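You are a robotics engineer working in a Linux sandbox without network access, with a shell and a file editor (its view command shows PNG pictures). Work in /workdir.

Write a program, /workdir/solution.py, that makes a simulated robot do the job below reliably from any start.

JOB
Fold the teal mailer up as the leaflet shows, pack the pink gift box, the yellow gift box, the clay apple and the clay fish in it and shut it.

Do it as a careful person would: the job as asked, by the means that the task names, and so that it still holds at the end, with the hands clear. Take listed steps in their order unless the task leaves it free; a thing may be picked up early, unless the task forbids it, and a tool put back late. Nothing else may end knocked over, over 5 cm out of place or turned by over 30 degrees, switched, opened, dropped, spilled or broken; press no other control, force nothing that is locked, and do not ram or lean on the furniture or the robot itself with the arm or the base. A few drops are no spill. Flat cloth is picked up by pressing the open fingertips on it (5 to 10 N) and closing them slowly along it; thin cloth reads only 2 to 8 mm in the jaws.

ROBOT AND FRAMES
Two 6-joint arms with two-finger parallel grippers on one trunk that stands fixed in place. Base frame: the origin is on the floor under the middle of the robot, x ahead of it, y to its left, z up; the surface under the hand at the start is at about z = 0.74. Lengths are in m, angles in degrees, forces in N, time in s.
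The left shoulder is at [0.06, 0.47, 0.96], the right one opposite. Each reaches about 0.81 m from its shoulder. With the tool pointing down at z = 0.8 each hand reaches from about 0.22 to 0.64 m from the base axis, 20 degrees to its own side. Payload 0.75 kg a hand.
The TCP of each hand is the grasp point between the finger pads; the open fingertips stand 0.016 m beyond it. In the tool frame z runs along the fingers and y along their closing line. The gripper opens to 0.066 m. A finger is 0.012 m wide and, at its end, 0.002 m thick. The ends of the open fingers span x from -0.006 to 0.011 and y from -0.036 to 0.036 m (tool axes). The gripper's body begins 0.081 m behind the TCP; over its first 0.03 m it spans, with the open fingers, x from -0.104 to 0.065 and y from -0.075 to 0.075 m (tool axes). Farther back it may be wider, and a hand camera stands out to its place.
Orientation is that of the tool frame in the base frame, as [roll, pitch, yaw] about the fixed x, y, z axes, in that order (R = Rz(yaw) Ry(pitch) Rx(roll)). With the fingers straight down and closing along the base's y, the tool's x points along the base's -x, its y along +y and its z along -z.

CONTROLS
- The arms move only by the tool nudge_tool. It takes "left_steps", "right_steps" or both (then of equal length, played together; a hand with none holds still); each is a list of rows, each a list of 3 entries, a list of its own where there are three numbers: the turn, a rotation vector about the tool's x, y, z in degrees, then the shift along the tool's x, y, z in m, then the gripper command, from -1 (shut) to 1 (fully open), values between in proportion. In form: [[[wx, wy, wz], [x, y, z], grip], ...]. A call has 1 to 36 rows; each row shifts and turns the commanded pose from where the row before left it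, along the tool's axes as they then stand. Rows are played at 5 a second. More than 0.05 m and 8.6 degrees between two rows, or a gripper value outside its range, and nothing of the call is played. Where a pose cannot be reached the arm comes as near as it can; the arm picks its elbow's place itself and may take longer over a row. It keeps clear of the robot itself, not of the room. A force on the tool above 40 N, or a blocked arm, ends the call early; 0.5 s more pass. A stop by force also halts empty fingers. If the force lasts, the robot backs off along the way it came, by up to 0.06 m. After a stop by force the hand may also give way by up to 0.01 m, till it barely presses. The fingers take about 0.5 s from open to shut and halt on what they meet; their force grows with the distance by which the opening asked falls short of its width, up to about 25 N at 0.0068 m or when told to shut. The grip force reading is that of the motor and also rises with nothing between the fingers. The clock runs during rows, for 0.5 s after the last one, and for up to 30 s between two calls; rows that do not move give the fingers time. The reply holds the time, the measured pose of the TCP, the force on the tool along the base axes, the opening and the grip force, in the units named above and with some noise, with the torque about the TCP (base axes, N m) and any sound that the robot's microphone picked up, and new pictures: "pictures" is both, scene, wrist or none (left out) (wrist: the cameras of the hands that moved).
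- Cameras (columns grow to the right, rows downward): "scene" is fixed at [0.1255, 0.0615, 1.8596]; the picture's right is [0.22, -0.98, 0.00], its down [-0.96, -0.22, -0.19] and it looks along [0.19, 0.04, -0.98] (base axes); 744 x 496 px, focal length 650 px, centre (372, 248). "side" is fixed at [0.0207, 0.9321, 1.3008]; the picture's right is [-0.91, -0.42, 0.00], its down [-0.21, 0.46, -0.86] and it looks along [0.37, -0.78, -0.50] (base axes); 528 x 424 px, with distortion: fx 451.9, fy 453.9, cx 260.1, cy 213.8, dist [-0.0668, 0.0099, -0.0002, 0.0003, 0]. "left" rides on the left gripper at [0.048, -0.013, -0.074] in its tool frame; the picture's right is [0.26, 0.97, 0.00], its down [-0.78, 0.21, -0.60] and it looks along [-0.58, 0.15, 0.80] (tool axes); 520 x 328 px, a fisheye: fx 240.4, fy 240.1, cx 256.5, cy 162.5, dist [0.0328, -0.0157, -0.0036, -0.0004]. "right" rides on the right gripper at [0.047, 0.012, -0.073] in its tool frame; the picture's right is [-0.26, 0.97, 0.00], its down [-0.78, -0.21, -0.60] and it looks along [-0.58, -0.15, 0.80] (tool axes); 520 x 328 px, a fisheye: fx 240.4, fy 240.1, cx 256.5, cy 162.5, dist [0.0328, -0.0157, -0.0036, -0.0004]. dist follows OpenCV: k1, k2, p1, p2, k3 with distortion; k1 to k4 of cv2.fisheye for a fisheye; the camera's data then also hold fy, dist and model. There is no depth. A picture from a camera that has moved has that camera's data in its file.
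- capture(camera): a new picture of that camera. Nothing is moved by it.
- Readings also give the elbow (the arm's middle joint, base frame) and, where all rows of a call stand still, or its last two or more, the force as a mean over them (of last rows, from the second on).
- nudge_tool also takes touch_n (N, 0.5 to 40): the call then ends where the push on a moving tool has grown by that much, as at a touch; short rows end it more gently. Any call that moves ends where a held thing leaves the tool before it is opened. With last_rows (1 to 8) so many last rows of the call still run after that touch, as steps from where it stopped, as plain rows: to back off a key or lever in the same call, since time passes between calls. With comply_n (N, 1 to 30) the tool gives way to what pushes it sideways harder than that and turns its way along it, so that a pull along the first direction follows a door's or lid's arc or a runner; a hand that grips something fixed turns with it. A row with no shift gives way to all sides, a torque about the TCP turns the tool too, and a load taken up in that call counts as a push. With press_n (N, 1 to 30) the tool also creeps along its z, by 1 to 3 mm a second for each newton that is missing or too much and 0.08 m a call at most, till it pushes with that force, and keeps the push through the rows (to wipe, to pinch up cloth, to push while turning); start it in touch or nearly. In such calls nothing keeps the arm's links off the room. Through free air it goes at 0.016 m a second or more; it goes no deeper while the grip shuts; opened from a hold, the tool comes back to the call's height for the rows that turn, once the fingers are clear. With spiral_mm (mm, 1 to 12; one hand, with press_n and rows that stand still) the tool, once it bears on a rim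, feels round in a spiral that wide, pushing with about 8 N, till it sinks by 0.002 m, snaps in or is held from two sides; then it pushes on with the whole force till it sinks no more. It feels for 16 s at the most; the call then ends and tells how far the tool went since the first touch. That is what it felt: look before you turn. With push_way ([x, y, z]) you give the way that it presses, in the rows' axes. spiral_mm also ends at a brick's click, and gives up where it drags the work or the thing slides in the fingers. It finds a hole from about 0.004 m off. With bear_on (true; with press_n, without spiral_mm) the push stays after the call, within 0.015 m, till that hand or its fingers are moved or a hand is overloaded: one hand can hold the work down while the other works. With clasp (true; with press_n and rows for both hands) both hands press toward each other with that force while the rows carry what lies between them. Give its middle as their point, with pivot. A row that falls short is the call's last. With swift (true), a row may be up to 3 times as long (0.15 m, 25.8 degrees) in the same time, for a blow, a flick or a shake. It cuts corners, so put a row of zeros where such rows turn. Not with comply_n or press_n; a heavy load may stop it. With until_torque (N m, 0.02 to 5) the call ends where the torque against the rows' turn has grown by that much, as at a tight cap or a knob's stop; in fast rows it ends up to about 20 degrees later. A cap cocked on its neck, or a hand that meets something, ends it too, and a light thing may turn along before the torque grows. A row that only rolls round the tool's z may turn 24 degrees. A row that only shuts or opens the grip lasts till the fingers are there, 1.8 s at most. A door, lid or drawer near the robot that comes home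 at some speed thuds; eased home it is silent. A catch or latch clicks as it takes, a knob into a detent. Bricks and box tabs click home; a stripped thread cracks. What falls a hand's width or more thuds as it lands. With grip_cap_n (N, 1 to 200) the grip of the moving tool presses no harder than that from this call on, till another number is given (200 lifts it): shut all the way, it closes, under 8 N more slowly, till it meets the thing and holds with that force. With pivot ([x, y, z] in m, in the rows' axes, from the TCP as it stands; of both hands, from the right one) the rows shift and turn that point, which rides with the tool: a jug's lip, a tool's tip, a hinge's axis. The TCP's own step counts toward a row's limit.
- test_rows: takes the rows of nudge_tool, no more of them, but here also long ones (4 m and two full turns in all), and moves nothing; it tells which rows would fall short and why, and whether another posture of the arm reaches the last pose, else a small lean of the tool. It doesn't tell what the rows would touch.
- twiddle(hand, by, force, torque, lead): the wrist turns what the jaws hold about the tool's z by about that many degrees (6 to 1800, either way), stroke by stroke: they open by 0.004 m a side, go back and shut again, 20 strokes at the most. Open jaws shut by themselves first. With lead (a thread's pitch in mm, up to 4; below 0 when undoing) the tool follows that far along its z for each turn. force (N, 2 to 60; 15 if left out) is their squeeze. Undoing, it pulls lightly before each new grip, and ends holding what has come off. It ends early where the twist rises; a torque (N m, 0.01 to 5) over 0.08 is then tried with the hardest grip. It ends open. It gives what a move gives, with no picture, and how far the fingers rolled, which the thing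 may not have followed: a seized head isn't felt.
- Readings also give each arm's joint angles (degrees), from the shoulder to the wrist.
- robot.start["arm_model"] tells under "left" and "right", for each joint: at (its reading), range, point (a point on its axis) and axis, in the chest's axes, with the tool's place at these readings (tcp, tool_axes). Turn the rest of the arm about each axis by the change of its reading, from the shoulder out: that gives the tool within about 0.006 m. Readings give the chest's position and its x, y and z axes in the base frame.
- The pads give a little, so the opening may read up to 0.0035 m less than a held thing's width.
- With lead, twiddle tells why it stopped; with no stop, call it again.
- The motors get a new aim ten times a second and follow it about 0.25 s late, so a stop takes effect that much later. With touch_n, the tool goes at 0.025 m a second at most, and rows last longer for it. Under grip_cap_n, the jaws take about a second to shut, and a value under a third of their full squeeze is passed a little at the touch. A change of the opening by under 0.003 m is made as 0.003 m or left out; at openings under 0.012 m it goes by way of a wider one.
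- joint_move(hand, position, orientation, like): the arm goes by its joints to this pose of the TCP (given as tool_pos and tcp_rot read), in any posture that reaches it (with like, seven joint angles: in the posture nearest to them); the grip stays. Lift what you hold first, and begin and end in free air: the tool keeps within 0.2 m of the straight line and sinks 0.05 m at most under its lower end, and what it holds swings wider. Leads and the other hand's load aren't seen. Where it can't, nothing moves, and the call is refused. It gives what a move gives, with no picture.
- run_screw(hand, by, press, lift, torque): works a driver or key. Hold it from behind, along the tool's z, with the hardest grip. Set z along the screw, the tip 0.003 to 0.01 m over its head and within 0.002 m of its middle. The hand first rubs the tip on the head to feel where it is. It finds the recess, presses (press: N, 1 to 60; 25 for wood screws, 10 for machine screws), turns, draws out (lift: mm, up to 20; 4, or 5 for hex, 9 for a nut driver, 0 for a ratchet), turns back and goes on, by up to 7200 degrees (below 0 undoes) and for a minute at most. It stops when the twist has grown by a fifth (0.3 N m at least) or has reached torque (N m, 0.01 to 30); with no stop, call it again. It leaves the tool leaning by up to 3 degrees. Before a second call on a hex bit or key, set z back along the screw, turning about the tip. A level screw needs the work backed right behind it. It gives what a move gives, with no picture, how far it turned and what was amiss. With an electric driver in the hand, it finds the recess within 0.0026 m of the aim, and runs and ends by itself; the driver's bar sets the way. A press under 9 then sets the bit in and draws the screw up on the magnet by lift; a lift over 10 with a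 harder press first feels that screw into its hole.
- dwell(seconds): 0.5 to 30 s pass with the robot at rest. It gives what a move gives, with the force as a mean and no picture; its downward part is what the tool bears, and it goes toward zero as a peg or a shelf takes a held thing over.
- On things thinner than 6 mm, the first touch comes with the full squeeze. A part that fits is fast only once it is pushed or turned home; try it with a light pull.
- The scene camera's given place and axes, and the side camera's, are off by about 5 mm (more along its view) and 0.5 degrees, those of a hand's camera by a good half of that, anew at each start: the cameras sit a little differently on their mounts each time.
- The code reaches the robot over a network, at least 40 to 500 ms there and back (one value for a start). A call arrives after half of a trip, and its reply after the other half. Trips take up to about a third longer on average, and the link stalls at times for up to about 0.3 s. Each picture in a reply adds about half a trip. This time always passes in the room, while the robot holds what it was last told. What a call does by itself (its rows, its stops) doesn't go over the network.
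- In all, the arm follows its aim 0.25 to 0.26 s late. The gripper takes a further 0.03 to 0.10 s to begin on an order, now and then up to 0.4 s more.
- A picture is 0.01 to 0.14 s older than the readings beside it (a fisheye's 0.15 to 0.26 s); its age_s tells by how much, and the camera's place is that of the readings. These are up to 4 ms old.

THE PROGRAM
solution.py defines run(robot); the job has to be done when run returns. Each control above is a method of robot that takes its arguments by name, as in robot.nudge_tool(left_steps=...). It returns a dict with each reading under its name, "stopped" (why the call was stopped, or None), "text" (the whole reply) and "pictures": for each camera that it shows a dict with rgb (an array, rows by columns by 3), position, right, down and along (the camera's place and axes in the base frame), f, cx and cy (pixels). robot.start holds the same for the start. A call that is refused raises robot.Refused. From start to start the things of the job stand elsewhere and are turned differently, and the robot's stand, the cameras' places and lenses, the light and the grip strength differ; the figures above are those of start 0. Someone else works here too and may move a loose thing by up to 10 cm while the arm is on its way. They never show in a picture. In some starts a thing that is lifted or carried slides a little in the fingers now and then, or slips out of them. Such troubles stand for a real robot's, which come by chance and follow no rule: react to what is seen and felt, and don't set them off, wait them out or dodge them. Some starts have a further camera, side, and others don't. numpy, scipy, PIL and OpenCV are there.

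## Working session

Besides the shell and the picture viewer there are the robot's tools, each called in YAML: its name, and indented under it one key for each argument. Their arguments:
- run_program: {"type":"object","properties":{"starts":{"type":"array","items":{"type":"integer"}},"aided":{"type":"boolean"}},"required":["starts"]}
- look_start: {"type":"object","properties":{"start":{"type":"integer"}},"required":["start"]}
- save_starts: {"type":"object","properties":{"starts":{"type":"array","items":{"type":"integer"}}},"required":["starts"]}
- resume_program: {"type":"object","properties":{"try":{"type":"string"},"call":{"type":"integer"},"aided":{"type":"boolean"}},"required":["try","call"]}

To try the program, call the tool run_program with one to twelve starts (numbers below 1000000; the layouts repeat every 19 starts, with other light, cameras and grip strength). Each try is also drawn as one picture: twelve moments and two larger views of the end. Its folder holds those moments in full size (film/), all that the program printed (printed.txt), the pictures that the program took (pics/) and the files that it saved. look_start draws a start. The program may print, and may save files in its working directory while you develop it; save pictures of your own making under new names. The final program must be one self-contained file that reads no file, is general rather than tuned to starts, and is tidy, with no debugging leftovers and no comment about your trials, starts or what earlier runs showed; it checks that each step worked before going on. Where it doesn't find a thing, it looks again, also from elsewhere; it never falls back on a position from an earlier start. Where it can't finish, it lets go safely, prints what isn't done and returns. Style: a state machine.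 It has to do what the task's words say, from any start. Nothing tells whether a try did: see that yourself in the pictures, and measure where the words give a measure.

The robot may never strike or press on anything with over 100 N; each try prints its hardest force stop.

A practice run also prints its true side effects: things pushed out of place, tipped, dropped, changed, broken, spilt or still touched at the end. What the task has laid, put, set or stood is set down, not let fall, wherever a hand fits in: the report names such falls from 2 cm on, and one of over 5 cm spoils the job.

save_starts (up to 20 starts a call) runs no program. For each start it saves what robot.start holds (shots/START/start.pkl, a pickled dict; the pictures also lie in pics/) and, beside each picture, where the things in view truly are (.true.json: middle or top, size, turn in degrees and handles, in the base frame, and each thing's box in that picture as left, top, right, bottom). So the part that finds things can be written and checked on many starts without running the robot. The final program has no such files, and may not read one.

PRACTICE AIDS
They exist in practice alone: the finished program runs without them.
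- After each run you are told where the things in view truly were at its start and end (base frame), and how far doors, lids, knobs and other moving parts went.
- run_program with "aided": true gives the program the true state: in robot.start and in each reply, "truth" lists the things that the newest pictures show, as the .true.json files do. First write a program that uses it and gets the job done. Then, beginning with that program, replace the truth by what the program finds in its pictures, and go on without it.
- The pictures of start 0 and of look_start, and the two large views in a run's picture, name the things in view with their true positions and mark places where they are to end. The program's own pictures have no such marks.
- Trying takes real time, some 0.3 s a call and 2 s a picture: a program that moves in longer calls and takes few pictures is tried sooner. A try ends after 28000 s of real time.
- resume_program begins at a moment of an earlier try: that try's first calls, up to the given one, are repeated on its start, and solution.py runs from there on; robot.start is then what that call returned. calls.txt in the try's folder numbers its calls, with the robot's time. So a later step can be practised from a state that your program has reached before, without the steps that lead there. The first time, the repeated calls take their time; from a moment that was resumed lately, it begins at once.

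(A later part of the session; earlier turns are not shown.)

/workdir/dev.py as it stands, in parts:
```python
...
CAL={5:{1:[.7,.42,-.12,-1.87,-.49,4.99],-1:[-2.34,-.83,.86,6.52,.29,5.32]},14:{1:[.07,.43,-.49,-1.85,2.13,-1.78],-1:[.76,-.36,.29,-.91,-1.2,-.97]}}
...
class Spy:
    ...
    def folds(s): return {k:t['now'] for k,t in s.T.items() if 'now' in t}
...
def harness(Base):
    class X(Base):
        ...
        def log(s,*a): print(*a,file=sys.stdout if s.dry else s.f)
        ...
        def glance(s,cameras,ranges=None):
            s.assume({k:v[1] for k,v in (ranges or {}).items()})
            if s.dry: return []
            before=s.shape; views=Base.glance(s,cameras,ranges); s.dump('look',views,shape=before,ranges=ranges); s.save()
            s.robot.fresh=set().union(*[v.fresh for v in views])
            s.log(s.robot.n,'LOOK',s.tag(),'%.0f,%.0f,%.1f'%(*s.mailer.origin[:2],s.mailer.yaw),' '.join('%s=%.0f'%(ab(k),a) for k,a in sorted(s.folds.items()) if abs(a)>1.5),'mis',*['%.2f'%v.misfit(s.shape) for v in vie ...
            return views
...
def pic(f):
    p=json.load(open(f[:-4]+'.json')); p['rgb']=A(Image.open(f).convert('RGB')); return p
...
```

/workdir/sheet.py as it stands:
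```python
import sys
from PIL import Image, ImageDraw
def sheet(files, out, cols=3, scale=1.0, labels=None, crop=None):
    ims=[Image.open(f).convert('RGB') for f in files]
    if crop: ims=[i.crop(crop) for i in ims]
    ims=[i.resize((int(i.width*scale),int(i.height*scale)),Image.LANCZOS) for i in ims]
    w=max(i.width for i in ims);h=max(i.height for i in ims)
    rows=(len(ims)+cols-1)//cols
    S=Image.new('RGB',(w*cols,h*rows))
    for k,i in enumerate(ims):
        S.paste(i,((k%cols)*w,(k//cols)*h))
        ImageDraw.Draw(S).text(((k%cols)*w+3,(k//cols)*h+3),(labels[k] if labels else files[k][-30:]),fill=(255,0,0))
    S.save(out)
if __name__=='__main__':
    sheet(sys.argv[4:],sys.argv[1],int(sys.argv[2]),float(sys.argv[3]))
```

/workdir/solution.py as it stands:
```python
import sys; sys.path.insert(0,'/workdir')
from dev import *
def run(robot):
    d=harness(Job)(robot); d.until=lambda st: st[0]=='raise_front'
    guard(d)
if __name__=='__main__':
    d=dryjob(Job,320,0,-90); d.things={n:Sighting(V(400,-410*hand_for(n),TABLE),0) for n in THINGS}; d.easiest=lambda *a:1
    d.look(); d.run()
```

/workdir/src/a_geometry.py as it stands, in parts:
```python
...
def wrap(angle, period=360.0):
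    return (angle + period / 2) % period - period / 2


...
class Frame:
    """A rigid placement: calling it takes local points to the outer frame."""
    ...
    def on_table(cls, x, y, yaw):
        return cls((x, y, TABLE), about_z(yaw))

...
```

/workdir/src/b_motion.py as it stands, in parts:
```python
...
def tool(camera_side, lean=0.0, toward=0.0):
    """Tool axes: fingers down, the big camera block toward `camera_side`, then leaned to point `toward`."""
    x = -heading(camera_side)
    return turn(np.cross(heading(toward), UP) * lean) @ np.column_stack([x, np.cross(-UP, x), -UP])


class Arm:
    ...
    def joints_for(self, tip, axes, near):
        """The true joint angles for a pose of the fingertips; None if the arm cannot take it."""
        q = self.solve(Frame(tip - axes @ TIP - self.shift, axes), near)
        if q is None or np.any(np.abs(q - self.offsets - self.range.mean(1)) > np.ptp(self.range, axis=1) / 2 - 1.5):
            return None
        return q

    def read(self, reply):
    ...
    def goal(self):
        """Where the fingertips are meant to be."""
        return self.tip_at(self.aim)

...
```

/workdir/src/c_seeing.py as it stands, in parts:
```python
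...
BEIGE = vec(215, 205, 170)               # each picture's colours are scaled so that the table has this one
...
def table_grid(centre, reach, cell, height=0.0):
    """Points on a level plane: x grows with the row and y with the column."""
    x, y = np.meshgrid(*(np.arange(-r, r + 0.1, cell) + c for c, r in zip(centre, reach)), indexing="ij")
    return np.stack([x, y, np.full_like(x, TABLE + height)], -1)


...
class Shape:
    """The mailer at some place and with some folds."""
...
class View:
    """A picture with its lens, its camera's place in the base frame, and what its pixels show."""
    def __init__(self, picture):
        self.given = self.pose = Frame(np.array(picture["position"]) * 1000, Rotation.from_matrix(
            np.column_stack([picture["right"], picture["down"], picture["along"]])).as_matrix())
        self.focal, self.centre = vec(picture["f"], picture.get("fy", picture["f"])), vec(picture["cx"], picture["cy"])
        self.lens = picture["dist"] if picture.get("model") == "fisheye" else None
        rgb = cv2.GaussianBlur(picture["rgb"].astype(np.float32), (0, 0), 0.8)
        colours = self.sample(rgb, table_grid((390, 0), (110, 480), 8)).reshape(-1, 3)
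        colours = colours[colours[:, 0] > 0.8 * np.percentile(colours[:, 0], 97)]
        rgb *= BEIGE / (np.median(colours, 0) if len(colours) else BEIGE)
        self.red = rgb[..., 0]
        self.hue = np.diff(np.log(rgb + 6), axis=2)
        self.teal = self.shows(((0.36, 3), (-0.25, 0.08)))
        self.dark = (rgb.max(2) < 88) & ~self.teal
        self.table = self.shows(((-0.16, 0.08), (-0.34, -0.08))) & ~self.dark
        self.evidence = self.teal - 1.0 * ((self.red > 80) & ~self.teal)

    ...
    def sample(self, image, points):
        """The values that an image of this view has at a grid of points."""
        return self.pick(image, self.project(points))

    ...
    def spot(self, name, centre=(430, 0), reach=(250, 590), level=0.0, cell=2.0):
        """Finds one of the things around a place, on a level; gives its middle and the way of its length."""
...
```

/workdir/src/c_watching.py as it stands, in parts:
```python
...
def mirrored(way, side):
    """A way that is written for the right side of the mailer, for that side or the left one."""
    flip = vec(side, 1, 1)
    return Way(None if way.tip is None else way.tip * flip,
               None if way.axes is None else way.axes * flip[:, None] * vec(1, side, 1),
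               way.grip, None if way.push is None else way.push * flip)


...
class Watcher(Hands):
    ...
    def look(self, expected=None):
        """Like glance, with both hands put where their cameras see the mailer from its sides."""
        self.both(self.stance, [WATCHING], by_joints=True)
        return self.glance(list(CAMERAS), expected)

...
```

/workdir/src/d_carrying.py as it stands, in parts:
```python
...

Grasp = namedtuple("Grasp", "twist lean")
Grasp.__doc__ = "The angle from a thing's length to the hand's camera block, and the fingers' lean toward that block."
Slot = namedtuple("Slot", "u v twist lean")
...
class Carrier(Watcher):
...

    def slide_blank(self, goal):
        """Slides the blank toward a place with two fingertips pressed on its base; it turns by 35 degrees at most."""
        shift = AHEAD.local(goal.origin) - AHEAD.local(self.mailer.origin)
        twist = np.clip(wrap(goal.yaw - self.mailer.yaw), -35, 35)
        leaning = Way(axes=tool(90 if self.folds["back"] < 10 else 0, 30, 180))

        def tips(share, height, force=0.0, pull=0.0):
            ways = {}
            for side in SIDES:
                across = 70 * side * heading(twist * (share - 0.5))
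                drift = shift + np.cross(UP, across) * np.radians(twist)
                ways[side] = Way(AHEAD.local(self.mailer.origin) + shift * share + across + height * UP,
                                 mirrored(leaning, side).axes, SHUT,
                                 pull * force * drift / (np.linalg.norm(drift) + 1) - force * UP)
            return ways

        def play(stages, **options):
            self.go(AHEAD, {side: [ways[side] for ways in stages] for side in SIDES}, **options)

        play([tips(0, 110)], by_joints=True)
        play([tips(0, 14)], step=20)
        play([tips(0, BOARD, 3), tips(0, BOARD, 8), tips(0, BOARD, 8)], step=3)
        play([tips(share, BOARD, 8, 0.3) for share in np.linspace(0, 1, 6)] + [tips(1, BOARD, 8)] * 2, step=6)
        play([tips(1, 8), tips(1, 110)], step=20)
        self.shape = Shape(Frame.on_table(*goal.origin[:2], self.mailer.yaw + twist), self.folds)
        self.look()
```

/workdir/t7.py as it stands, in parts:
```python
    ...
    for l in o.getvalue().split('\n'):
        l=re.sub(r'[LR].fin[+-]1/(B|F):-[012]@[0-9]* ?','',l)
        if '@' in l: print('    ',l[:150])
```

run_program:
  starts: [13,9]
  aided: true

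```text
start 13: the program ran to its end; ended at 103 s after 54 calls; force stops 0; side effects: none; picture: runs/067_start13/film.png
truly, at the start (base frame, m): teal mailer middle [0.339, -0.133, 0.741], turned -66.0 degrees; pink gift box middle [0.314, -0.388, 0.749], turned 128.0 degrees; teal mailer inside top [0.343, -0.131, 0.743], turned -66.0 degrees; yellow gift box middle [0.644, -0.231, 0.749], turned -106.0 degrees; clay apple middle [0.549, 0.138, 0.749], turned 109.0 degrees; clay fish middle [0.344, 0.101, 0.75], turned 175.0 degrees; teal mailer left back ear middle [0.371, 0.009, 0.741], turned to 0.0 degrees (shut 90.0, open 0.0); teal mailer left wall top middle [0.276, 0.009, 0.741], turned to 0.0 degrees (shut 90.0, open 0.0); teal mailer left inner wall middle [0.262, 0.039, 0.741], turned to 0.0 degrees (shut 90.0, open 0.0); teal mailer left outer wall middle [0.289, -0.021, 0.741], turned to -0.0 degrees (shut 90.0, open 0.0); teal mailer left lid wing middle [0.458, 0.034, 0.741], turned to 0.0 degrees (shut 90.0, open 0.0); teal mailer back wall middle [0.42, -0.097, 0.741], turned to -0.0 degrees (shut 90.0, open 0.0); teal mailer right inner wall middle [0.416, -0.305, 0.741], turned to 0.0 degrees (shut 90.0, open 0.0); teal mailer left front ear middle [0.212, -0.063, 0.741], turned to -0.0 degrees (shut 90.0, open 0.0); teal mailer right wall top middle [0.403, -0.275, 0.741], turned to 0.0 degrees (shut 90.0, open 0.0); teal mailer right outer wall middle [0.389, -0.245, 0.741], turned to -0.0 degrees (shut 90.0, open 0.0)
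truly, at the end (base frame, m): teal mailer middle [0.339, -0.133, 0.741], turned -66.0 degrees; pink gift box middle [0.314, -0.388, 0.749], turned 128.0 degrees; teal mailer inside top [0.343, -0.131, 0.743], turned -66.0 degrees; yellow gift box middle [0.644, -0.231, 0.749], turned -106.0 degrees; clay apple middle [0.549, 0.138, 0.749], turned 109.0 degrees; clay fish middle [0.344, 0.101, 0.75], turned 175.0 degrees; teal mailer right front ear middle [0.307, -0.274, 0.741], turned to -0.0 degrees (shut 90.0, open 0.0); teal mailer right inner wall middle [0.416, -0.305, 0.741], turned to 0.0 degrees (shut 90.0, open 0.0); teal mailer right wall top middle [0.403, -0.275, 0.741], turned to 0.0 degrees (shut 90.0, open 0.0); teal mailer left inner wall middle [0.262, 0.039, 0.741], turned to 0.0 degrees (shut 90.0, open 0.0); teal mailer right outer wall middle [0.389, -0.245, 0.741], turned to -0.0 degrees (shut 90.0, open 0.0); teal mailer left wall top middle [0.276, 0.009, 0.741], turned to 0.0 degrees (shut 90.0, open 0.0); teal mailer left back ear middle [0.371, 0.009, 0.741], turned to 0.0 degrees (shut 90.0, open 0.0); teal mailer left outer wall middle [0.289, -0.021, 0.741], turned to -0.0 degrees (shut 90.0, open 0.0); teal mailer left lid wing middle [0.458, 0.034, 0.741], turned to 0.0 degrees (shut 90.0, open 0.0); teal mailer front wall middle [0.259, -0.169, 0.741], turned to 0.0 degrees (shut 90.0, open 0.0)
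truly, parts that move: teal mailer left back ear turns from 90 (shut) to 0 (open) degrees: 0 at the start, 0 to 0 on the way, 0 at the end; teal mailer left wall top turns from 90 (shut) to 0 (open) degrees: 0 at the start, 0 to 0 on the way, 0 at the end; teal mailer left inner wall turns from 90 (shut) to 0 (open) degrees: 0 at the start, 0 to 0 on the way, 0 at the end; teal mailer left outer wall turns from 90 (shut) to 0 (open) degrees: -0 at the start, -0 to -0 on the way, -0 at the end; teal mailer left lid wing turns from 90 (shut) to 0 (open) degrees: 0 at the start, 0 to 0 on the way, 0 at the end; teal mailer back wall turns from 90 (shut) to 0 (open) degrees: -0 at the start, -0 to -0 on the way, -0 at the end; teal mailer right inner wall turns from 90 (shut) to 0 (open) degrees: 0 at the start, 0 to 0 on the way, 0 at the end; teal mailer left front ear turns from 90 (shut) to 0 (open) degrees: -0 at the start, -0 to -0 on the way, -0 at the end
interrupted: the yellow gift box is not where it was
interrupted: the yellow gift box is not where it was
interrupted: the yellow gift box is not where it was

start 9: the program ran to its end; ended at 285 s after 122 calls; force stops 0; side effects: none; picture: runs/067_start9/film.png
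truly, at the start (base frame, m): teal mailer middle [0.38, -0.007, 0.741], turned 170.0 degrees; pink gift box middle [0.381, -0.416, 0.749], turned -94.0 degrees; teal mailer inside top [0.38, -0.011, 0.743], turned 170.0 degrees; yellow gift box middle [0.562, -0.183, 0.749], turned -11.0 degrees; clay apple middle [0.405, 0.289, 0.749], turned -147.0 degrees; clay fish middle [0.532, 0.198, 0.75], turned -173.0 degrees; teal mailer right front ear middle [0.281, 0.098, 0.741], turned to -0.0 degrees (shut 90.0, open 0.0); teal mailer lid middle [0.35, -0.18, 0.741], turned to -0.0 degrees (shut 90.0, open 0.0); teal mailer front wall middle [0.395, 0.079, 0.741], turned to 0.0 degrees (shut 90.0, open 0.0); teal mailer left lid wing middle [0.452, -0.199, 0.741], turned to 0.0 degrees (shut 90.0, open 0.0); teal mailer back wall middle [0.365, -0.095, 0.741], turned to -0.0 degrees (shut 90.0, open 0.0); teal mailer tuck flap middle [0.336, -0.262, 0.741], turned to -0.0 degrees (shut 90.0, open 0.0); teal mailer right outer wall middle [0.259, 0.013, 0.741], turned to -0.0 degrees (shut 90.0, open 0.0); teal mailer left back ear middle [0.48, -0.113, 0.741], turned to 0.0 degrees (shut 90.0, open 0.0); teal mailer right lid wing middle [0.248, -0.164, 0.741], turned to 0.0 degrees (shut 90.0, open 0.0); teal mailer right wall top middle [0.227, 0.019, 0.741], turned to -0.0 degrees (shut 90.0, open 0.0)
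truly, at the end (base frame, m): teal mailer middle [0.345, 0.003, 0.742], turned -167.0 degrees; pink gift box middle [0.381, -0.416, 0.749], turned -94.0 degrees; teal mailer inside top [0.346, -0.001, 0.743], turned -167.0 degrees; yellow gift box middle [0.458, -0.462, 0.749], turned -90.0 degrees; clay apple middle [0.326, 0.401, 0.749], turned -104.0 degrees; clay fish middle [0.464, 0.4, 0.75], turned -151.0 degrees; teal mailer tuck flap middle [0.403, -0.249, 0.742], turned to 0.0 degrees (shut 90.0, open 0.0); teal mailer right lid wing middle [0.284, -0.192, 0.742], turned to 0.0 degrees (shut 90.0, open 0.0); teal mailer lid middle [0.384, -0.168, 0.742], turned to 0.0 degrees (shut 90.0, open 0.0); teal mailer front wall middle [0.325, 0.089, 0.742], turned to 0.0 degrees (shut 90.0, open 0.0); teal mailer right back ear middle [0.251, -0.108, 0.742], turned to 0.1 degrees (shut 90.0, open 0.0); teal mailer left front ear middle [0.438, 0.115, 0.742], turned to 0.0 degrees (shut 90.0, open 0.0); teal mailer back wall middle [0.365, -0.083, 0.742], turned to -0.0 degrees (shut 90.0, open 0.0); teal mailer left lid wing middle [0.486, -0.145, 0.742], turned to 0.0 degrees (shut 90.0, open 0.0); teal mailer right front ear middle [0.212, 0.062, 0.742], turned to 0.0 degrees (shut 90.0, open 0.0); teal mailer left back ear middle [0.478, -0.055, 0.742], turned to 0.0 degrees (shut 90.0, open 0.0)
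truly, parts that move: teal mailer right front ear turns from 90 (shut) to 0 (open) degrees: -0 at the start, -0 to -0 on the way, 0 at the end; teal mailer lid turns from 90 (shut) to 0 (open) degrees: -0 at the start, -0 to -0 on the way, 0 at the end; teal mailer front wall turns from 90 (shut) to 0 (open) degrees: 0 at the start, 0 to 0 on the way, 0 at the end; teal mailer left lid wing turns from 90 (shut) to 0 (open) degrees: 0 at the start, 0 to 0 on the way, 0 at the end; teal mailer back wall turns from 90 (shut) to 0 (open) degrees: -0 at the start, -0 to -0 on the way, -0 at the end; teal mailer tuck flap turns from 90 (shut) to 0 (open) degrees: -0 at the start, -0 to -0 on the way, 0 at the end; teal mailer right outer wall turns from 90 (shut) to 0 (open) degrees: -0 at the start, -0 to -0 on the way, 0 at the end; teal mailer left back ear turns from 90 (shut) to 0 (open) degrees: 0 at the start, 0 to 0 on the way, 0 at the end
```

```bash
cd /workdir; ./lg 067 200 | tail -n +9
```

```text
18 gauge:99 R[239,-30,182] e[-1,0,2] F[0,-1,-1] w66 L[-239,-30,183] e[1,0,3] F[1,-1,0] w66  
21 CAL good 0.99 [377.   -1.8 740. ] 170.2 M[380, -7, 741] y170 t0  [-2.5, -1.8, -0.5, -0.1, 0.1, 0.1, -0.7, -0.1, -0.6, 4.2, 1.4, -1.7, 0.8, -1.7, -0.7] [3.3, 0.1, 4.2, 0.0, -0.1, -0.1, 0.2, 0.4, -0.
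21 ===== ('find_things',) t=36
22 seek:128 R[480,310,240] e[0,0,0] F[0,-1,0] w66 L[-479,309,241] e[1,-1,1] F[0,-2,0] w66  
23 ===== ('park', 'clay apple') t=42
24 hover:83 L[401,293,127] e[0,-1,2] F[0,-1,-2] w66  
25 hover:84 L[401,292,70] e[0,-2,0] F[1,-1,-1] w66  
27 pick:99 L[401,293,14] e[1,-3,0] F[3,-1,-1] w66  
28 pick:102 L[401,293,3] e[1,-3,-1] F[3,-2,-2] w66  
29 pick:103 L[401,293,3] e[1,-3,-1] F[5,-3,0] w41  
30 pick:105 L[399,294,126] e[-1,-1,1] F[-2,1,-3] w41  
31 park:137 L[322,408,127] e[2,-2,2] F[-2,1,0] w41  
32 set_down:117 L[321,406,16] e[1,-4,0] F[0,0,-4] w41  
33 set_down:119 L[321,406,3] e[1,-4,-1] F[2,0,-2] w41  
34 set_down:122 L[321,406,3] e[1,-4,-1] F[2,0,-1] w55  
35 set_down:123 L[319,407,125] e[-1,-3,0] F[0,0,0] w55  
35 ===== ('park', 'clay fish') t=72
36 hover:83 L[527,200,123] e[-1,-3,-2] F[6,-4,0] w64  
37 hover:84 L[526,200,69] e[-1,-2,-1] F[-2,2,0] w64  
39 pick:99 L[527,204,13] e[-1,-2,-1] F[2,-1,0] w64  
40 pick:102 L[527,204,4] e[-1,-2,0] F[-1,1,0] w64  
41 pick:103 L[527,204,4] e[-1,-2,0] F[3,-2,0] w28  
42 pick:105 L[527,205,122] e[-1,-1,-3] F[5,-3,0] w28  
43 park:137 L[460,408,125] e[0,-2,0] F[0,0,-2] w28  
44 set_down:117 L[458,406,14] e[-2,-4,-2] F[3,0,-2] w28  
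45 set_down:119 L[458,406,2] e[-2,-4,-2] F[-2,0,1] w28  
46 set_down:122 L[458,406,3] e[-2,-4,-1] F[0,-1,0] w42  
47 set_down:123 L[459,408,122] e[-1,-2,-3] F[1,-1,-2] w42  
47 ===== ('park', 'yellow gift box') t=102
48 hover:83 R[559,-175,128] e[-1,3,3] F[-12,-7,-1] w66  
49 hover:84 R[560,-176,67] e[0,2,-3] F[0,0,-1] w66  
51 pick:99 R[559,-174,11] e[1,2,-3] F[8,5,-1] w66  
52 pick:102 R[559,-175,3] e[1,1,-1] F[-7,-4,0] w66  
53 pick:103 R[558,-175,2] e[0,1,-2] F[-6,-4,0] w41  
54 pick:105 R[559,-173,121] e[0,2,-4] F[-3,-3,-2] w41  
55 park:137 R[462,-458,123] e[2,2,-2] F[6,-1,0] w41  
56 set_down:117 R[461,-456,14] e[1,4,-2] F[-3,0,-1] w41  
57 set_down:119 R[459,-457,3] e[-1,3,-1] F[0,0,0] w41  
58 set_down:122 R[461,-456,3] e[1,4,-1] F[2,1,1] w55  
59 set_down:123 R[461,-457,122] e[1,3,-3] F[3,0,-1] w55  
59 ===== ('slide_blank', <dev.Frame object at 0x7f15c6daec10>) t=132
60 slide_blan:171 R[66,356,110] e[-2,0,0] F[-4,3,0] w0 L[-64,397,111] e[1,-1,1] F[0,0,-1] w0  
61 slide_blan:172 R[68,356,11] e[0,0,-3] F[-1,0,-2] w0 L[-65,396,12] e[0,-2,-2] F[0,1,-1] w0  
62 slide_blan:173 R[67,357,3] e[-2,1,0] F[4,-2,11] w0 L[-63,398,5] e[2,0,2] F[-3,-4,10] w0  
63 slide_blan:174 R[68,342,3] e[1,1,0] F[1,-2,5] w0 L[-69,309,6] e[-2,10,3] F[-2,3,7] w0  
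64 slide_blan:175 R[66,341,110] e[0,0,0] F[-1,1,-1] w0 L[-67,301,111] e[0,2,1] F[0,-1,-1] w0  
65 slide_blan:177 R[237,-29,182] e[-3,1,2] F[0,-3,0] w66 L[-238,-30,185] e[2,0,5] F[0,2,1] w66  
68 LOOK slide_blan:177 356,1,176.1  mis 0.00 0.00 0.00 
      TRUE M[359, -4, 742] y176 t0  t=154
68 ===== ('slide_blank', <dev.Frame object at 0x7f15c6daec10>) t=154
69 slide_blan:171 R[66,336,108] e[0,2,-2] F[0,0,-1] w0 L[-69,377,109] e[-1,0,-1] F[1,0,0] w0  
70 slide_blan:172 R[66,337,13] e[0,2,-1] F[1,-2,-1] w0 L[-68,376,13] e[0,0,-1] F[-1,-1,0] w0  
71 slide_blan:173 R[65,338,3] e[-1,3,0] F[-1,2,7] w0 L[-67,377,5] e[2,0,2] F[-3,-2,10] w0  
72 slide_blan:174 R[66,340,3] e[-1,-1,0] F[0,0,8] w0 L[-70,308,6] e[-3,9,3] F[-2,0,5] w0  
73 slide_blan:175 R[66,342,110] e[0,1,0] F[-2,3,0] w0 L[-66,301,110] e[1,2,0] F[2,1,-1] w0  
74 slide_blan:177 R[239,-30,181] e[-1,0,1] F[0,0,0] w66 L[-239,-30,183] e[1,0,3] F[0,-2,0] w66  
77 LOOK slide_blan:177 350,3,-180.0  mis 0.00 0.00 0.00 
      TRUE M[353, -2, 742] y-180 t0  t=176
77 ===== ('slide_blank', <dev.Frame object at 0x7f15c6daec10>) t=176
78 slide_blan:171 R[65,331,109] e[1,2,-1] F[0,0,-2] w0 L[-70,370,110] e[0,-1,0] F[2,2,0] w0  
79 slide_blan:172 R[64,332,13] e[1,3,-1] F[1,-2,0] w0 L[-71,370,13] e[-1,-1,-1] F[-3,-2,-2] w0  
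80 slide_blan:173 R[65,332,2] e[1,3,-1] F[1,-1,8] w0 L[-68,372,5] e[2,0,2] F[-3,-5,12] w0  
81 slide_blan:174 R[64,336,3] e[-2,-5,0] F[3,-6,10] w0 L[-69,308,6] e[-2,9,3] F[-2,1,8] w0  
82 slide_blan:175 R[67,344,109] e[0,3,-1] F[-4,4,-2] w0 L[-68,300,110] e[-1,1,0] F[0,0,-2] w0  
83 slide_blan:177 R[240,-29,182] e[0,1,2] F[0,0,1] w66 L[-239,-30,184] e[1,0,4] F[0,-1,0] w66  
86 LOOK slide_blan:177 348,5,-177.0  mis 0.00 0.00 0.00 
      TRUE M[351, -1, 742] y-177 t0  t=198
86 ===== ('slide_blank', <dev.Frame object at 0x7f15c6daec10>) t=198
87 slide_blan:171 R[65,330,110] e[3,3,0] F[2,-3,-2] w0 L[-72,369,110] e[-1,0,0] F[1,2,-1] w0  
88 slide_blan:172 R[65,332,14] e[3,5,0] F[2,-1,-1] w0 L[-70,369,15] e[1,0,1] F[3,5,-1] w0  
89 slide_blan:173 R[64,331,3] e[2,4,0] F[0,0,6] w0 L[-70,369,5] e[1,0,2] F[2,2,7] w0  
90 slide_blan:174 R[64,336,3] e[-2,-5,0] F[1,-2,12] w0 L[-69,308,6] e[-3,9,3] F[-4,0,8] w0  
91 slide_blan:175 R[68,340,109] e[1,-1,-1] F[2,-2,0] w0 L[-68,299,111] e[-1,0,1] F[-2,-2,0] w0  
92 slide_blan:177 R[240,-29,181] e[0,1,1] F[0,1,0] w66 L[-238,-30,184] e[2,0,4] F[0,-2,1] w66  
95 LOOK slide_blan:177 346,6,-174.1  mis 0.00 0.00 0.00 
      TRUE M[349, 1, 742] y-174 t0  t=219
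95 ===== ('slide_blank', <dev.Frame object at 0x7f15c6daec10>) t=219
96 slide_blan:171 R[63,326,109] e[3,1,-1] F[-1,1,-1] w0 L[-74,366,109] e[-1,-1,-1] F[2,2,0] w0  
97 slide_blan:172 R[63,325,13] e[2,0,-1] F[2,-3,0] w0 L[-71,366,15] e[2,0,1] F[3,2,-1] w0  
98 slide_blan:173 R[62,326,2] e[2,1,-1] F[0,-1,7] w0 L[-71,366,5] e[2,-1,2] F[0,2,8] w0  
99 slide_blan:174 R[64,334,3] e[-3,-7,0] F[0,-2,12] w0 L[-70,308,6] e[-3,9,3] F[-1,2,6] w0  
100 slide_blan:175 R[68,342,109] e[1,1,-1] F[-5,5,-1] w0 L[-66,299,111] e[0,0,1] F[1,1,-1] w0  
101 slide_blan:177 R[240,-29,183] e[0,1,3] F[-1,-2,0] w66 L[-238,-30,184] e[2,0,4] F[1,2,1] w66  
104 LOOK slide_blan:177 344,8,-171.7  mis 0.00 0.00 0.00 
      TRUE M[348, 2, 742] y-172 t0  t=241
104 ===== ('slide_blank', <dev.Frame object at 0x7f15c6daec10>) t=241
105 slide_blan:171 R[63,325,109] e[4,2,-1] F[2,-2,-2] w0 L[-73,365,110] e[1,0,0] F[2,1,-2] w0  
106 slide_blan:172 R[61,326,13] e[2,3,-1] F[2,-2,-1] w0 L[-72,364,16] e[3,-1,2] F[3,3,-2] w0  
107 slide_blan:173 R[60,327,3] e[1,4,0] F[-1,0,5] w0 L[-72,365,5] e[2,0,2] F[1,1,8] w0  
108 slide_blan:174 R[63,333,2] e[-4,-8,-1] F[-1,-1,9] w0 L[-70,307,6] e[-3,8,3] F[0,1,6] w0  
109 slide_blan:175 R[68,343,109] e[1,2,-1] F[-4,3,-1] w0 L[-67,299,111] e[0,0,1] F[0,0,-2] w0  
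110 slide_blan:177 R[240,-29,182] e[0,1,2] F[0,-2,1] w66 L[-239,-29,185] e[1,1,5] F[0,0,0] w66  
113 LOOK slide_blan:177 343,8,-169.0  mis 0.00 0.00 0.00 
      TRUE M[346, 3, 742] y-169 t0  t=262
113 ===== ('slide_blank', <dev.Frame object at 0x7f15c6daec10>) t=262
114 slide_blan:171 R[62,325,109] e[3,3,-1] F[1,-1,-1] w0 L[-76,363,110] e[0,0,0] F[0,0,0] w0  
115 slide_blan:172 R[62,325,13] e[3,3,-1] F[2,-3,-1] w0 L[-74,362,15] e[1,-2,1] F[1,0,0] w0  
116 slide_blan:173 R[61,325,2] e[2,4,-1] F[0,0,6] w0 L[-74,363,5] e[1,-1,2] F[-1,-1,8] w0  
117 slide_blan:174 R[63,332,3] e[-4,-9,0] F[-1,-2,8] w0 L[-70,307,6] e[-3,8,3] F[0,2,5] w0  
118 slide_blan:175 R[69,343,110] e[2,2,0] F[-2,2,-1] w0 L[-67,300,111] e[0,1,1] F[-1,-2,-2] w0  
119 slide_blan:177 R[241,-30,183] e[1,0,3] F[1,-4,0] w66 L[-240,-31,184] e[0,-1,4] F[0,-3,-1] w66  
122 LOOK slide_blan:177 341,9,-167.0  mis 0.00 0.00 0.00 
      TRUE M[345, 3, 742] y-167 t0  t=284
122 ===== ('slide_blank', <dev.Frame object at 0x7f15c6daec10>) t=284
Traceback (most recent call last):
  File "/workdir/dev.py", line 190, in guard
    try: d.run()
         ~~~~~^^
  File "/workdir/src/g_job.py", line 68, in run
    raise Trouble(f"{state[0]} did not work")
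dev.Trouble: slide_blank did not work
```

```bash
cd /workdir && sed -n 12,22p runs/067_start13/log.txt | cut -c1-150; ls runs/067_start13/pics | grep right.png | tr '\n' ' '; python3 sheet.py view/p.png 2 1 $(ls runs/067_start13/pics/*_right.png | sed -n 8p) $(ls runs/067_start9/pics/*_right.png | sed -n 8p) $(ls runs/067_start9/pics/*_left.png | sed -n 8,9p)
```

```text
23 ===== ('park', 'yellow gift box') t=41
24 hover:83 R[651,-232,124] e[1,-1,-1] F[3,2,1] w66  
25 hover:84 R[651,-232,71] e[1,-2,1] F[-4,-2,0] w66  
RECOVER the yellow gift box is not where it was
27 recover:56 R[651,-231,71] e[0,1,0] F[0,0,-2] w66 L[309,478,239] e[0,0,0] F[2,-1,1] w66  
28 recover:61 R[622,-220,133] e[-1,3,-1] F[6,3,-1] w66  
29 recover:62 R[240,-30,182] e[0,0,2] F[-1,2,2] w66 L[-244,-27,180] e[-4,3,0] F[2,4,-1] w66  
32 LOOK recover:62 345,-133,-65.8  mis 0.00 0.00 0.00 
      TRUE M[339, -133, 741] y-66 t0  t=58
32 ===== ('find_things',) t=58
33 seek:128 R[481,308,241] e[1,-2,1] F[1,-1,0] w66 L[-481,310,242] e[-1,0,2] F[0,0,0] w66  
000_right.png 004_right.png 008_right.png 011_right.png 015_right.png 019_right.png 023_right.png 032_right.png 038_right.png 046_right.png 052_right.png 060_right.png 066_right.png 
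```

View /workdir/view/p.png

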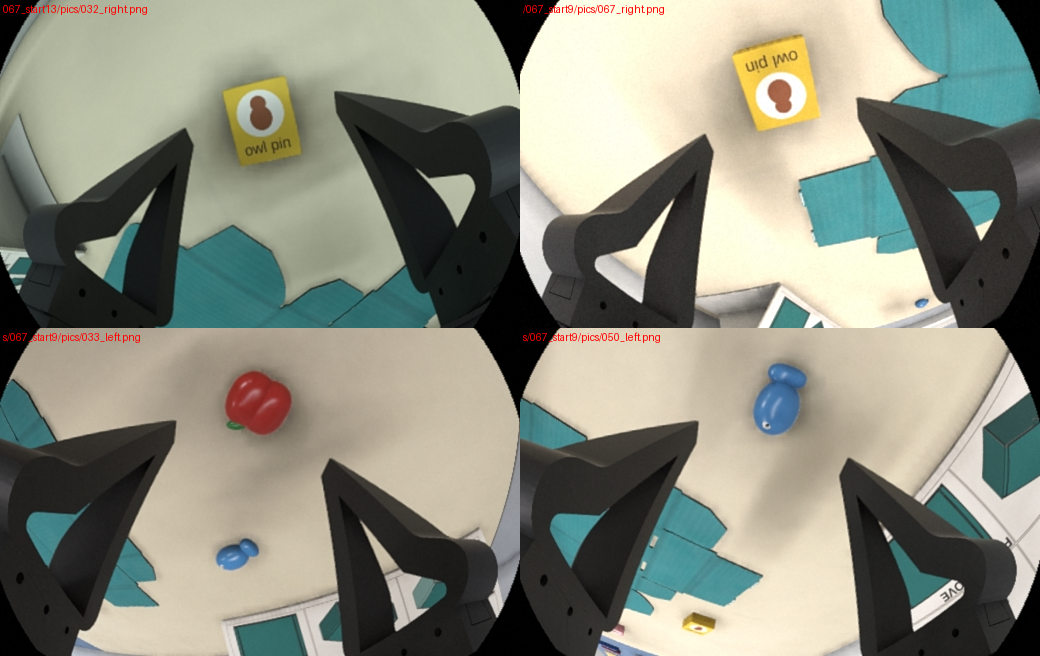

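```bash
cd /workdir && python3 - <<'E'
from dev import *
p=pic('runs/067_start13/pics/032_right.png'); v=View(p)
print(p['rgb'][150,250],p['rgb'][60,150],v.hue[150,250],v.hue[85,270],v.hue[60,150],v.red[60,150],v.table[60,150],v.table[100,210])
g=table_grid((390,0),(110,480),8); c=v.sample(p['rgb'],g).reshape(-1,3); k=c[:,0]>0.8*np.percentile(c[:,0],97); print(len(c),k.sum(),np.median(c[k],0),np.percentile(c[:,0],[80,90,97,99]))
print(v.spot('yellow gift box',(650,-230),(140,140),cell=1.))
E
```

```text
[118 108  48] [187 194 168] [-0.9002075 -1.0186653] [-0.89595175 -1.1035686 ] [-0.7809329 -0.3350668] 790.77966 False False
3388 328 [ 51.070312 111.1001   112.40234 ] [ 19.15585938  43.04707031  55.83476562 165.92646484]
None
```

```bash
cd /workdir && python3 - <<'E'
p='/workdir/src/c_seeing.py'; s=open(p).read()
old=s[s.index("        colours = self.sample(rgb, table_grid((390"):s.index("        self.red = rgb")]
new='''        colours = self.sample(rgb, table_grid((420, 0), (150, 480), 6)).reshape(-1, 3)
        red, green, blue = colours.T
        colours = colours[(red > 70) & (green > 0.7 * red) & (green < 1.25 * red) & (blue > 0.55 * green)]
        if len(colours):
            rgb *= BEIGE / np.median(colours[colours[:, 0] > 0.8 * np.median(colours[:, 0])], 0)
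'''
s=s.replace(old,new); open(p,'w').write(s)
p='/workdir/src/d_carrying.py'; s=open(p).read()
a=s.index("    def slide_blank(")
s=s[:a]+'''    def slide_blank(self, goal):
        """Slides the blank toward a place with a fingertip of each hand; it turns by 35 degrees at most."""
        start, flat = self.mailer, self.folds["back"] < 10
        twist = wrap(goal.yaw - start.yaw)
        shift = goal.origin - start.origin + vec(min(max(abs(twist) - 35, 0), 40), 0, 0)
        stages = [Frame.on_table(*(start.origin + shift * share)[:2], start.yaw + np.clip(twist, -35, 35) * share)
                  for share in np.linspace(0, 1, 6)]
        leaning = Way(axes=tool(90 if flat else 0, 30, 180))

        def leverage(side, spot):
            track = np.array([stage(spot) for stage in stages])
            axes = AHEAD.axes @ mirrored(leaning, side).axes
            if track[:, 0].min() < 275 or any(self.arms[side].joints_for(tip, axes, NEUTRAL) is None for tip in track):
                return -np.inf
            return np.min([-side * (tip - stage.origin)[1] for tip, stage in zip(track, stages)])

        spots = [vec(u, v, BOARD) for u, v in DRAG_SPOTS if flat or v <= 0]
        chosen = {side: max(spots, key=lambda spot: leverage(side, spot)) for side in SIDES}

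        def tip(side, stage, height=0.0, force=0.0, pull=0.0):
            drift = stages[-1](chosen[side]) - stages[0](chosen[side])
            return Way(stage(chosen[side]) + height * UP, AHEAD.axes @ mirrored(leaning, side).axes, SHUT,
                       force * (pull * drift / (np.linalg.norm(drift) + 1) - UP))

        def play(*ways, **options):
            self.go(Frame(), {side: [tip(side, *way) for way in ways] for side in SIDES}, **options)

        play((start, 110), by_joints=True)
        play((start, 11), step=20)
        play((start, 0, 3), (start, 0, 8), (start, 0, 8), step=3)
        play(*[(stage, 0, 8, 0.3) for stage in stages], (stages[-1], 0, 8), (stages[-1], 0, 8), step=6)
        play((stages[-1], 5), (stages[-1], 110), step=20)
        self.shape = Shape(stages[-1], self.folds)
        self.look()
'''
s=s.replace("""
Grasp = namedtuple""","""DRAG_SPOTS = [(u * su, v * sv) for u, v in ((122, 0), (115, 84), (65, 88), (0, 88), (50, 0))
              for su in SIDES for sv in ENDS] + [(u, 170) for u in (-55, 0, 55)]

Grasp = namedtuple""",1)
open(p,'w').write(s)
E
sed -i "s/l=re.sub(r'\[LR\].fin\[+-\]1\/(B|F):-\[012\]@\[0-9\]\* ?','',l)/l=re.sub(r'[LR].(fin[+-]1\/[A-Za-z]{1,3}:-[0123]|joint\/1:[3-6])@[0-9]* ?','',l)/" t7.py; python3 t1.py | awk '{print $1,$3,$4,$5,$6,$7,$8, NF}' | tr '\n' ';'; python3 t7.py 2>&1 | grep -v '^[0-9]' | head -30
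```

```text
0 [4. 7.] 0.4 misfit 0.003 pS[6,6]0 16;1 [-3. 6.] 0.4 misfit 0.004 pL[14,6]-1 17;2 [-11. 2.] -0.2 misfit 0.003 pS[-12,0]0 18;3 [13. 1.] -0.4 misfit 0.003 pS[13,-4]1 14;4 [ 9. -0.] -0.0 misfit 0.003 18;5 [ 6. -3.] -0.3 misfit 0.003 15;6 [ 1. -4.] -0.2 misfit 0.002 13;7 [-2. 1.] -0.2 misfit 0.000 pS[-2,1]3 14;8 [ 7. -1.] -0.4 misfit 0.003 20;9 [-1. 5.] 0.1 misfit 0.002 pR[20,-18]-3 17;10 [-1. 7.] -0.3 misfit 0.003 pS[1,8]1 16;11 [1. 0.] 0.1 misfit 0.001 pS[1,-2]4 17;12 [ 13. -14.] 0.2 misfit 0.003 17;13 [ 2. -1.] 0.1 misfit 0.003 18;14 [-3. 1.] -0.3 misfit 0.004 pS[1,-2]0 17;15 [5. 1.] 0.6 misfit 0.002 pS[7,-4]0 16;16 [8. 2.] 0.1 misfit 0.002 pS[10,2]3 15;17 [-8. 3.] -0.3 misfit 0.001 pS[1,-1]-57 20;18 [5. 2.] 0.3 misfit 0.003 pS[6,1]4 16;     pick:104 L.fish/stand:2@3 [5] [31, 18, 139, 2, 38, 4]
     pick:105 L.fish/stand:2@2 [7] [31, 18, 139, 2, 38, 4]
     pick:107 L.fish/stand:2@0 [8] [31, -5, 134, 2, 65, 5]
```

```bash
cd /workdir && cat > st <<'E'
#!/bin/bash
# st run [pattern]: states, looks and troubles of a run
for r in $(ls -d /workdir/runs/${1}*); do echo "# $(basename $r)"; grep -aE "=====|LOOK|TRUE|RECOVER|STOPPED|Trouble|Error|File|click|CAL" $r/log.txt | sed -E "s/<dev.Frame[^>]*>//; s/[(),']//g; s/ =====/ ==/; s/ \[-?[0-9]+\.[0-9] -?[0-9]+\.[0-9] -?[0-9]+\.[0-9] -?[0-9].*//; s/LOOK [a-z_]*:[0-9]*/SEE/; s/ +TRUE/   T/; s/ t0 / /; s/ 74[0-9]\]/]/" | awk -v from=${2:-0} '/^[0-9]/{on=($1>=from)} on' | cut -c1-${3:-170}; done
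E
chmod +x st; sed -i "s/; d.until=lambda st: st\[0\]=='raise_front'//" solution.py; sed -i "s/'%.0f,%.0f,%.1f'/'%.0f %.0f %.1f'/" dev.py
```

```text
(no output)
```

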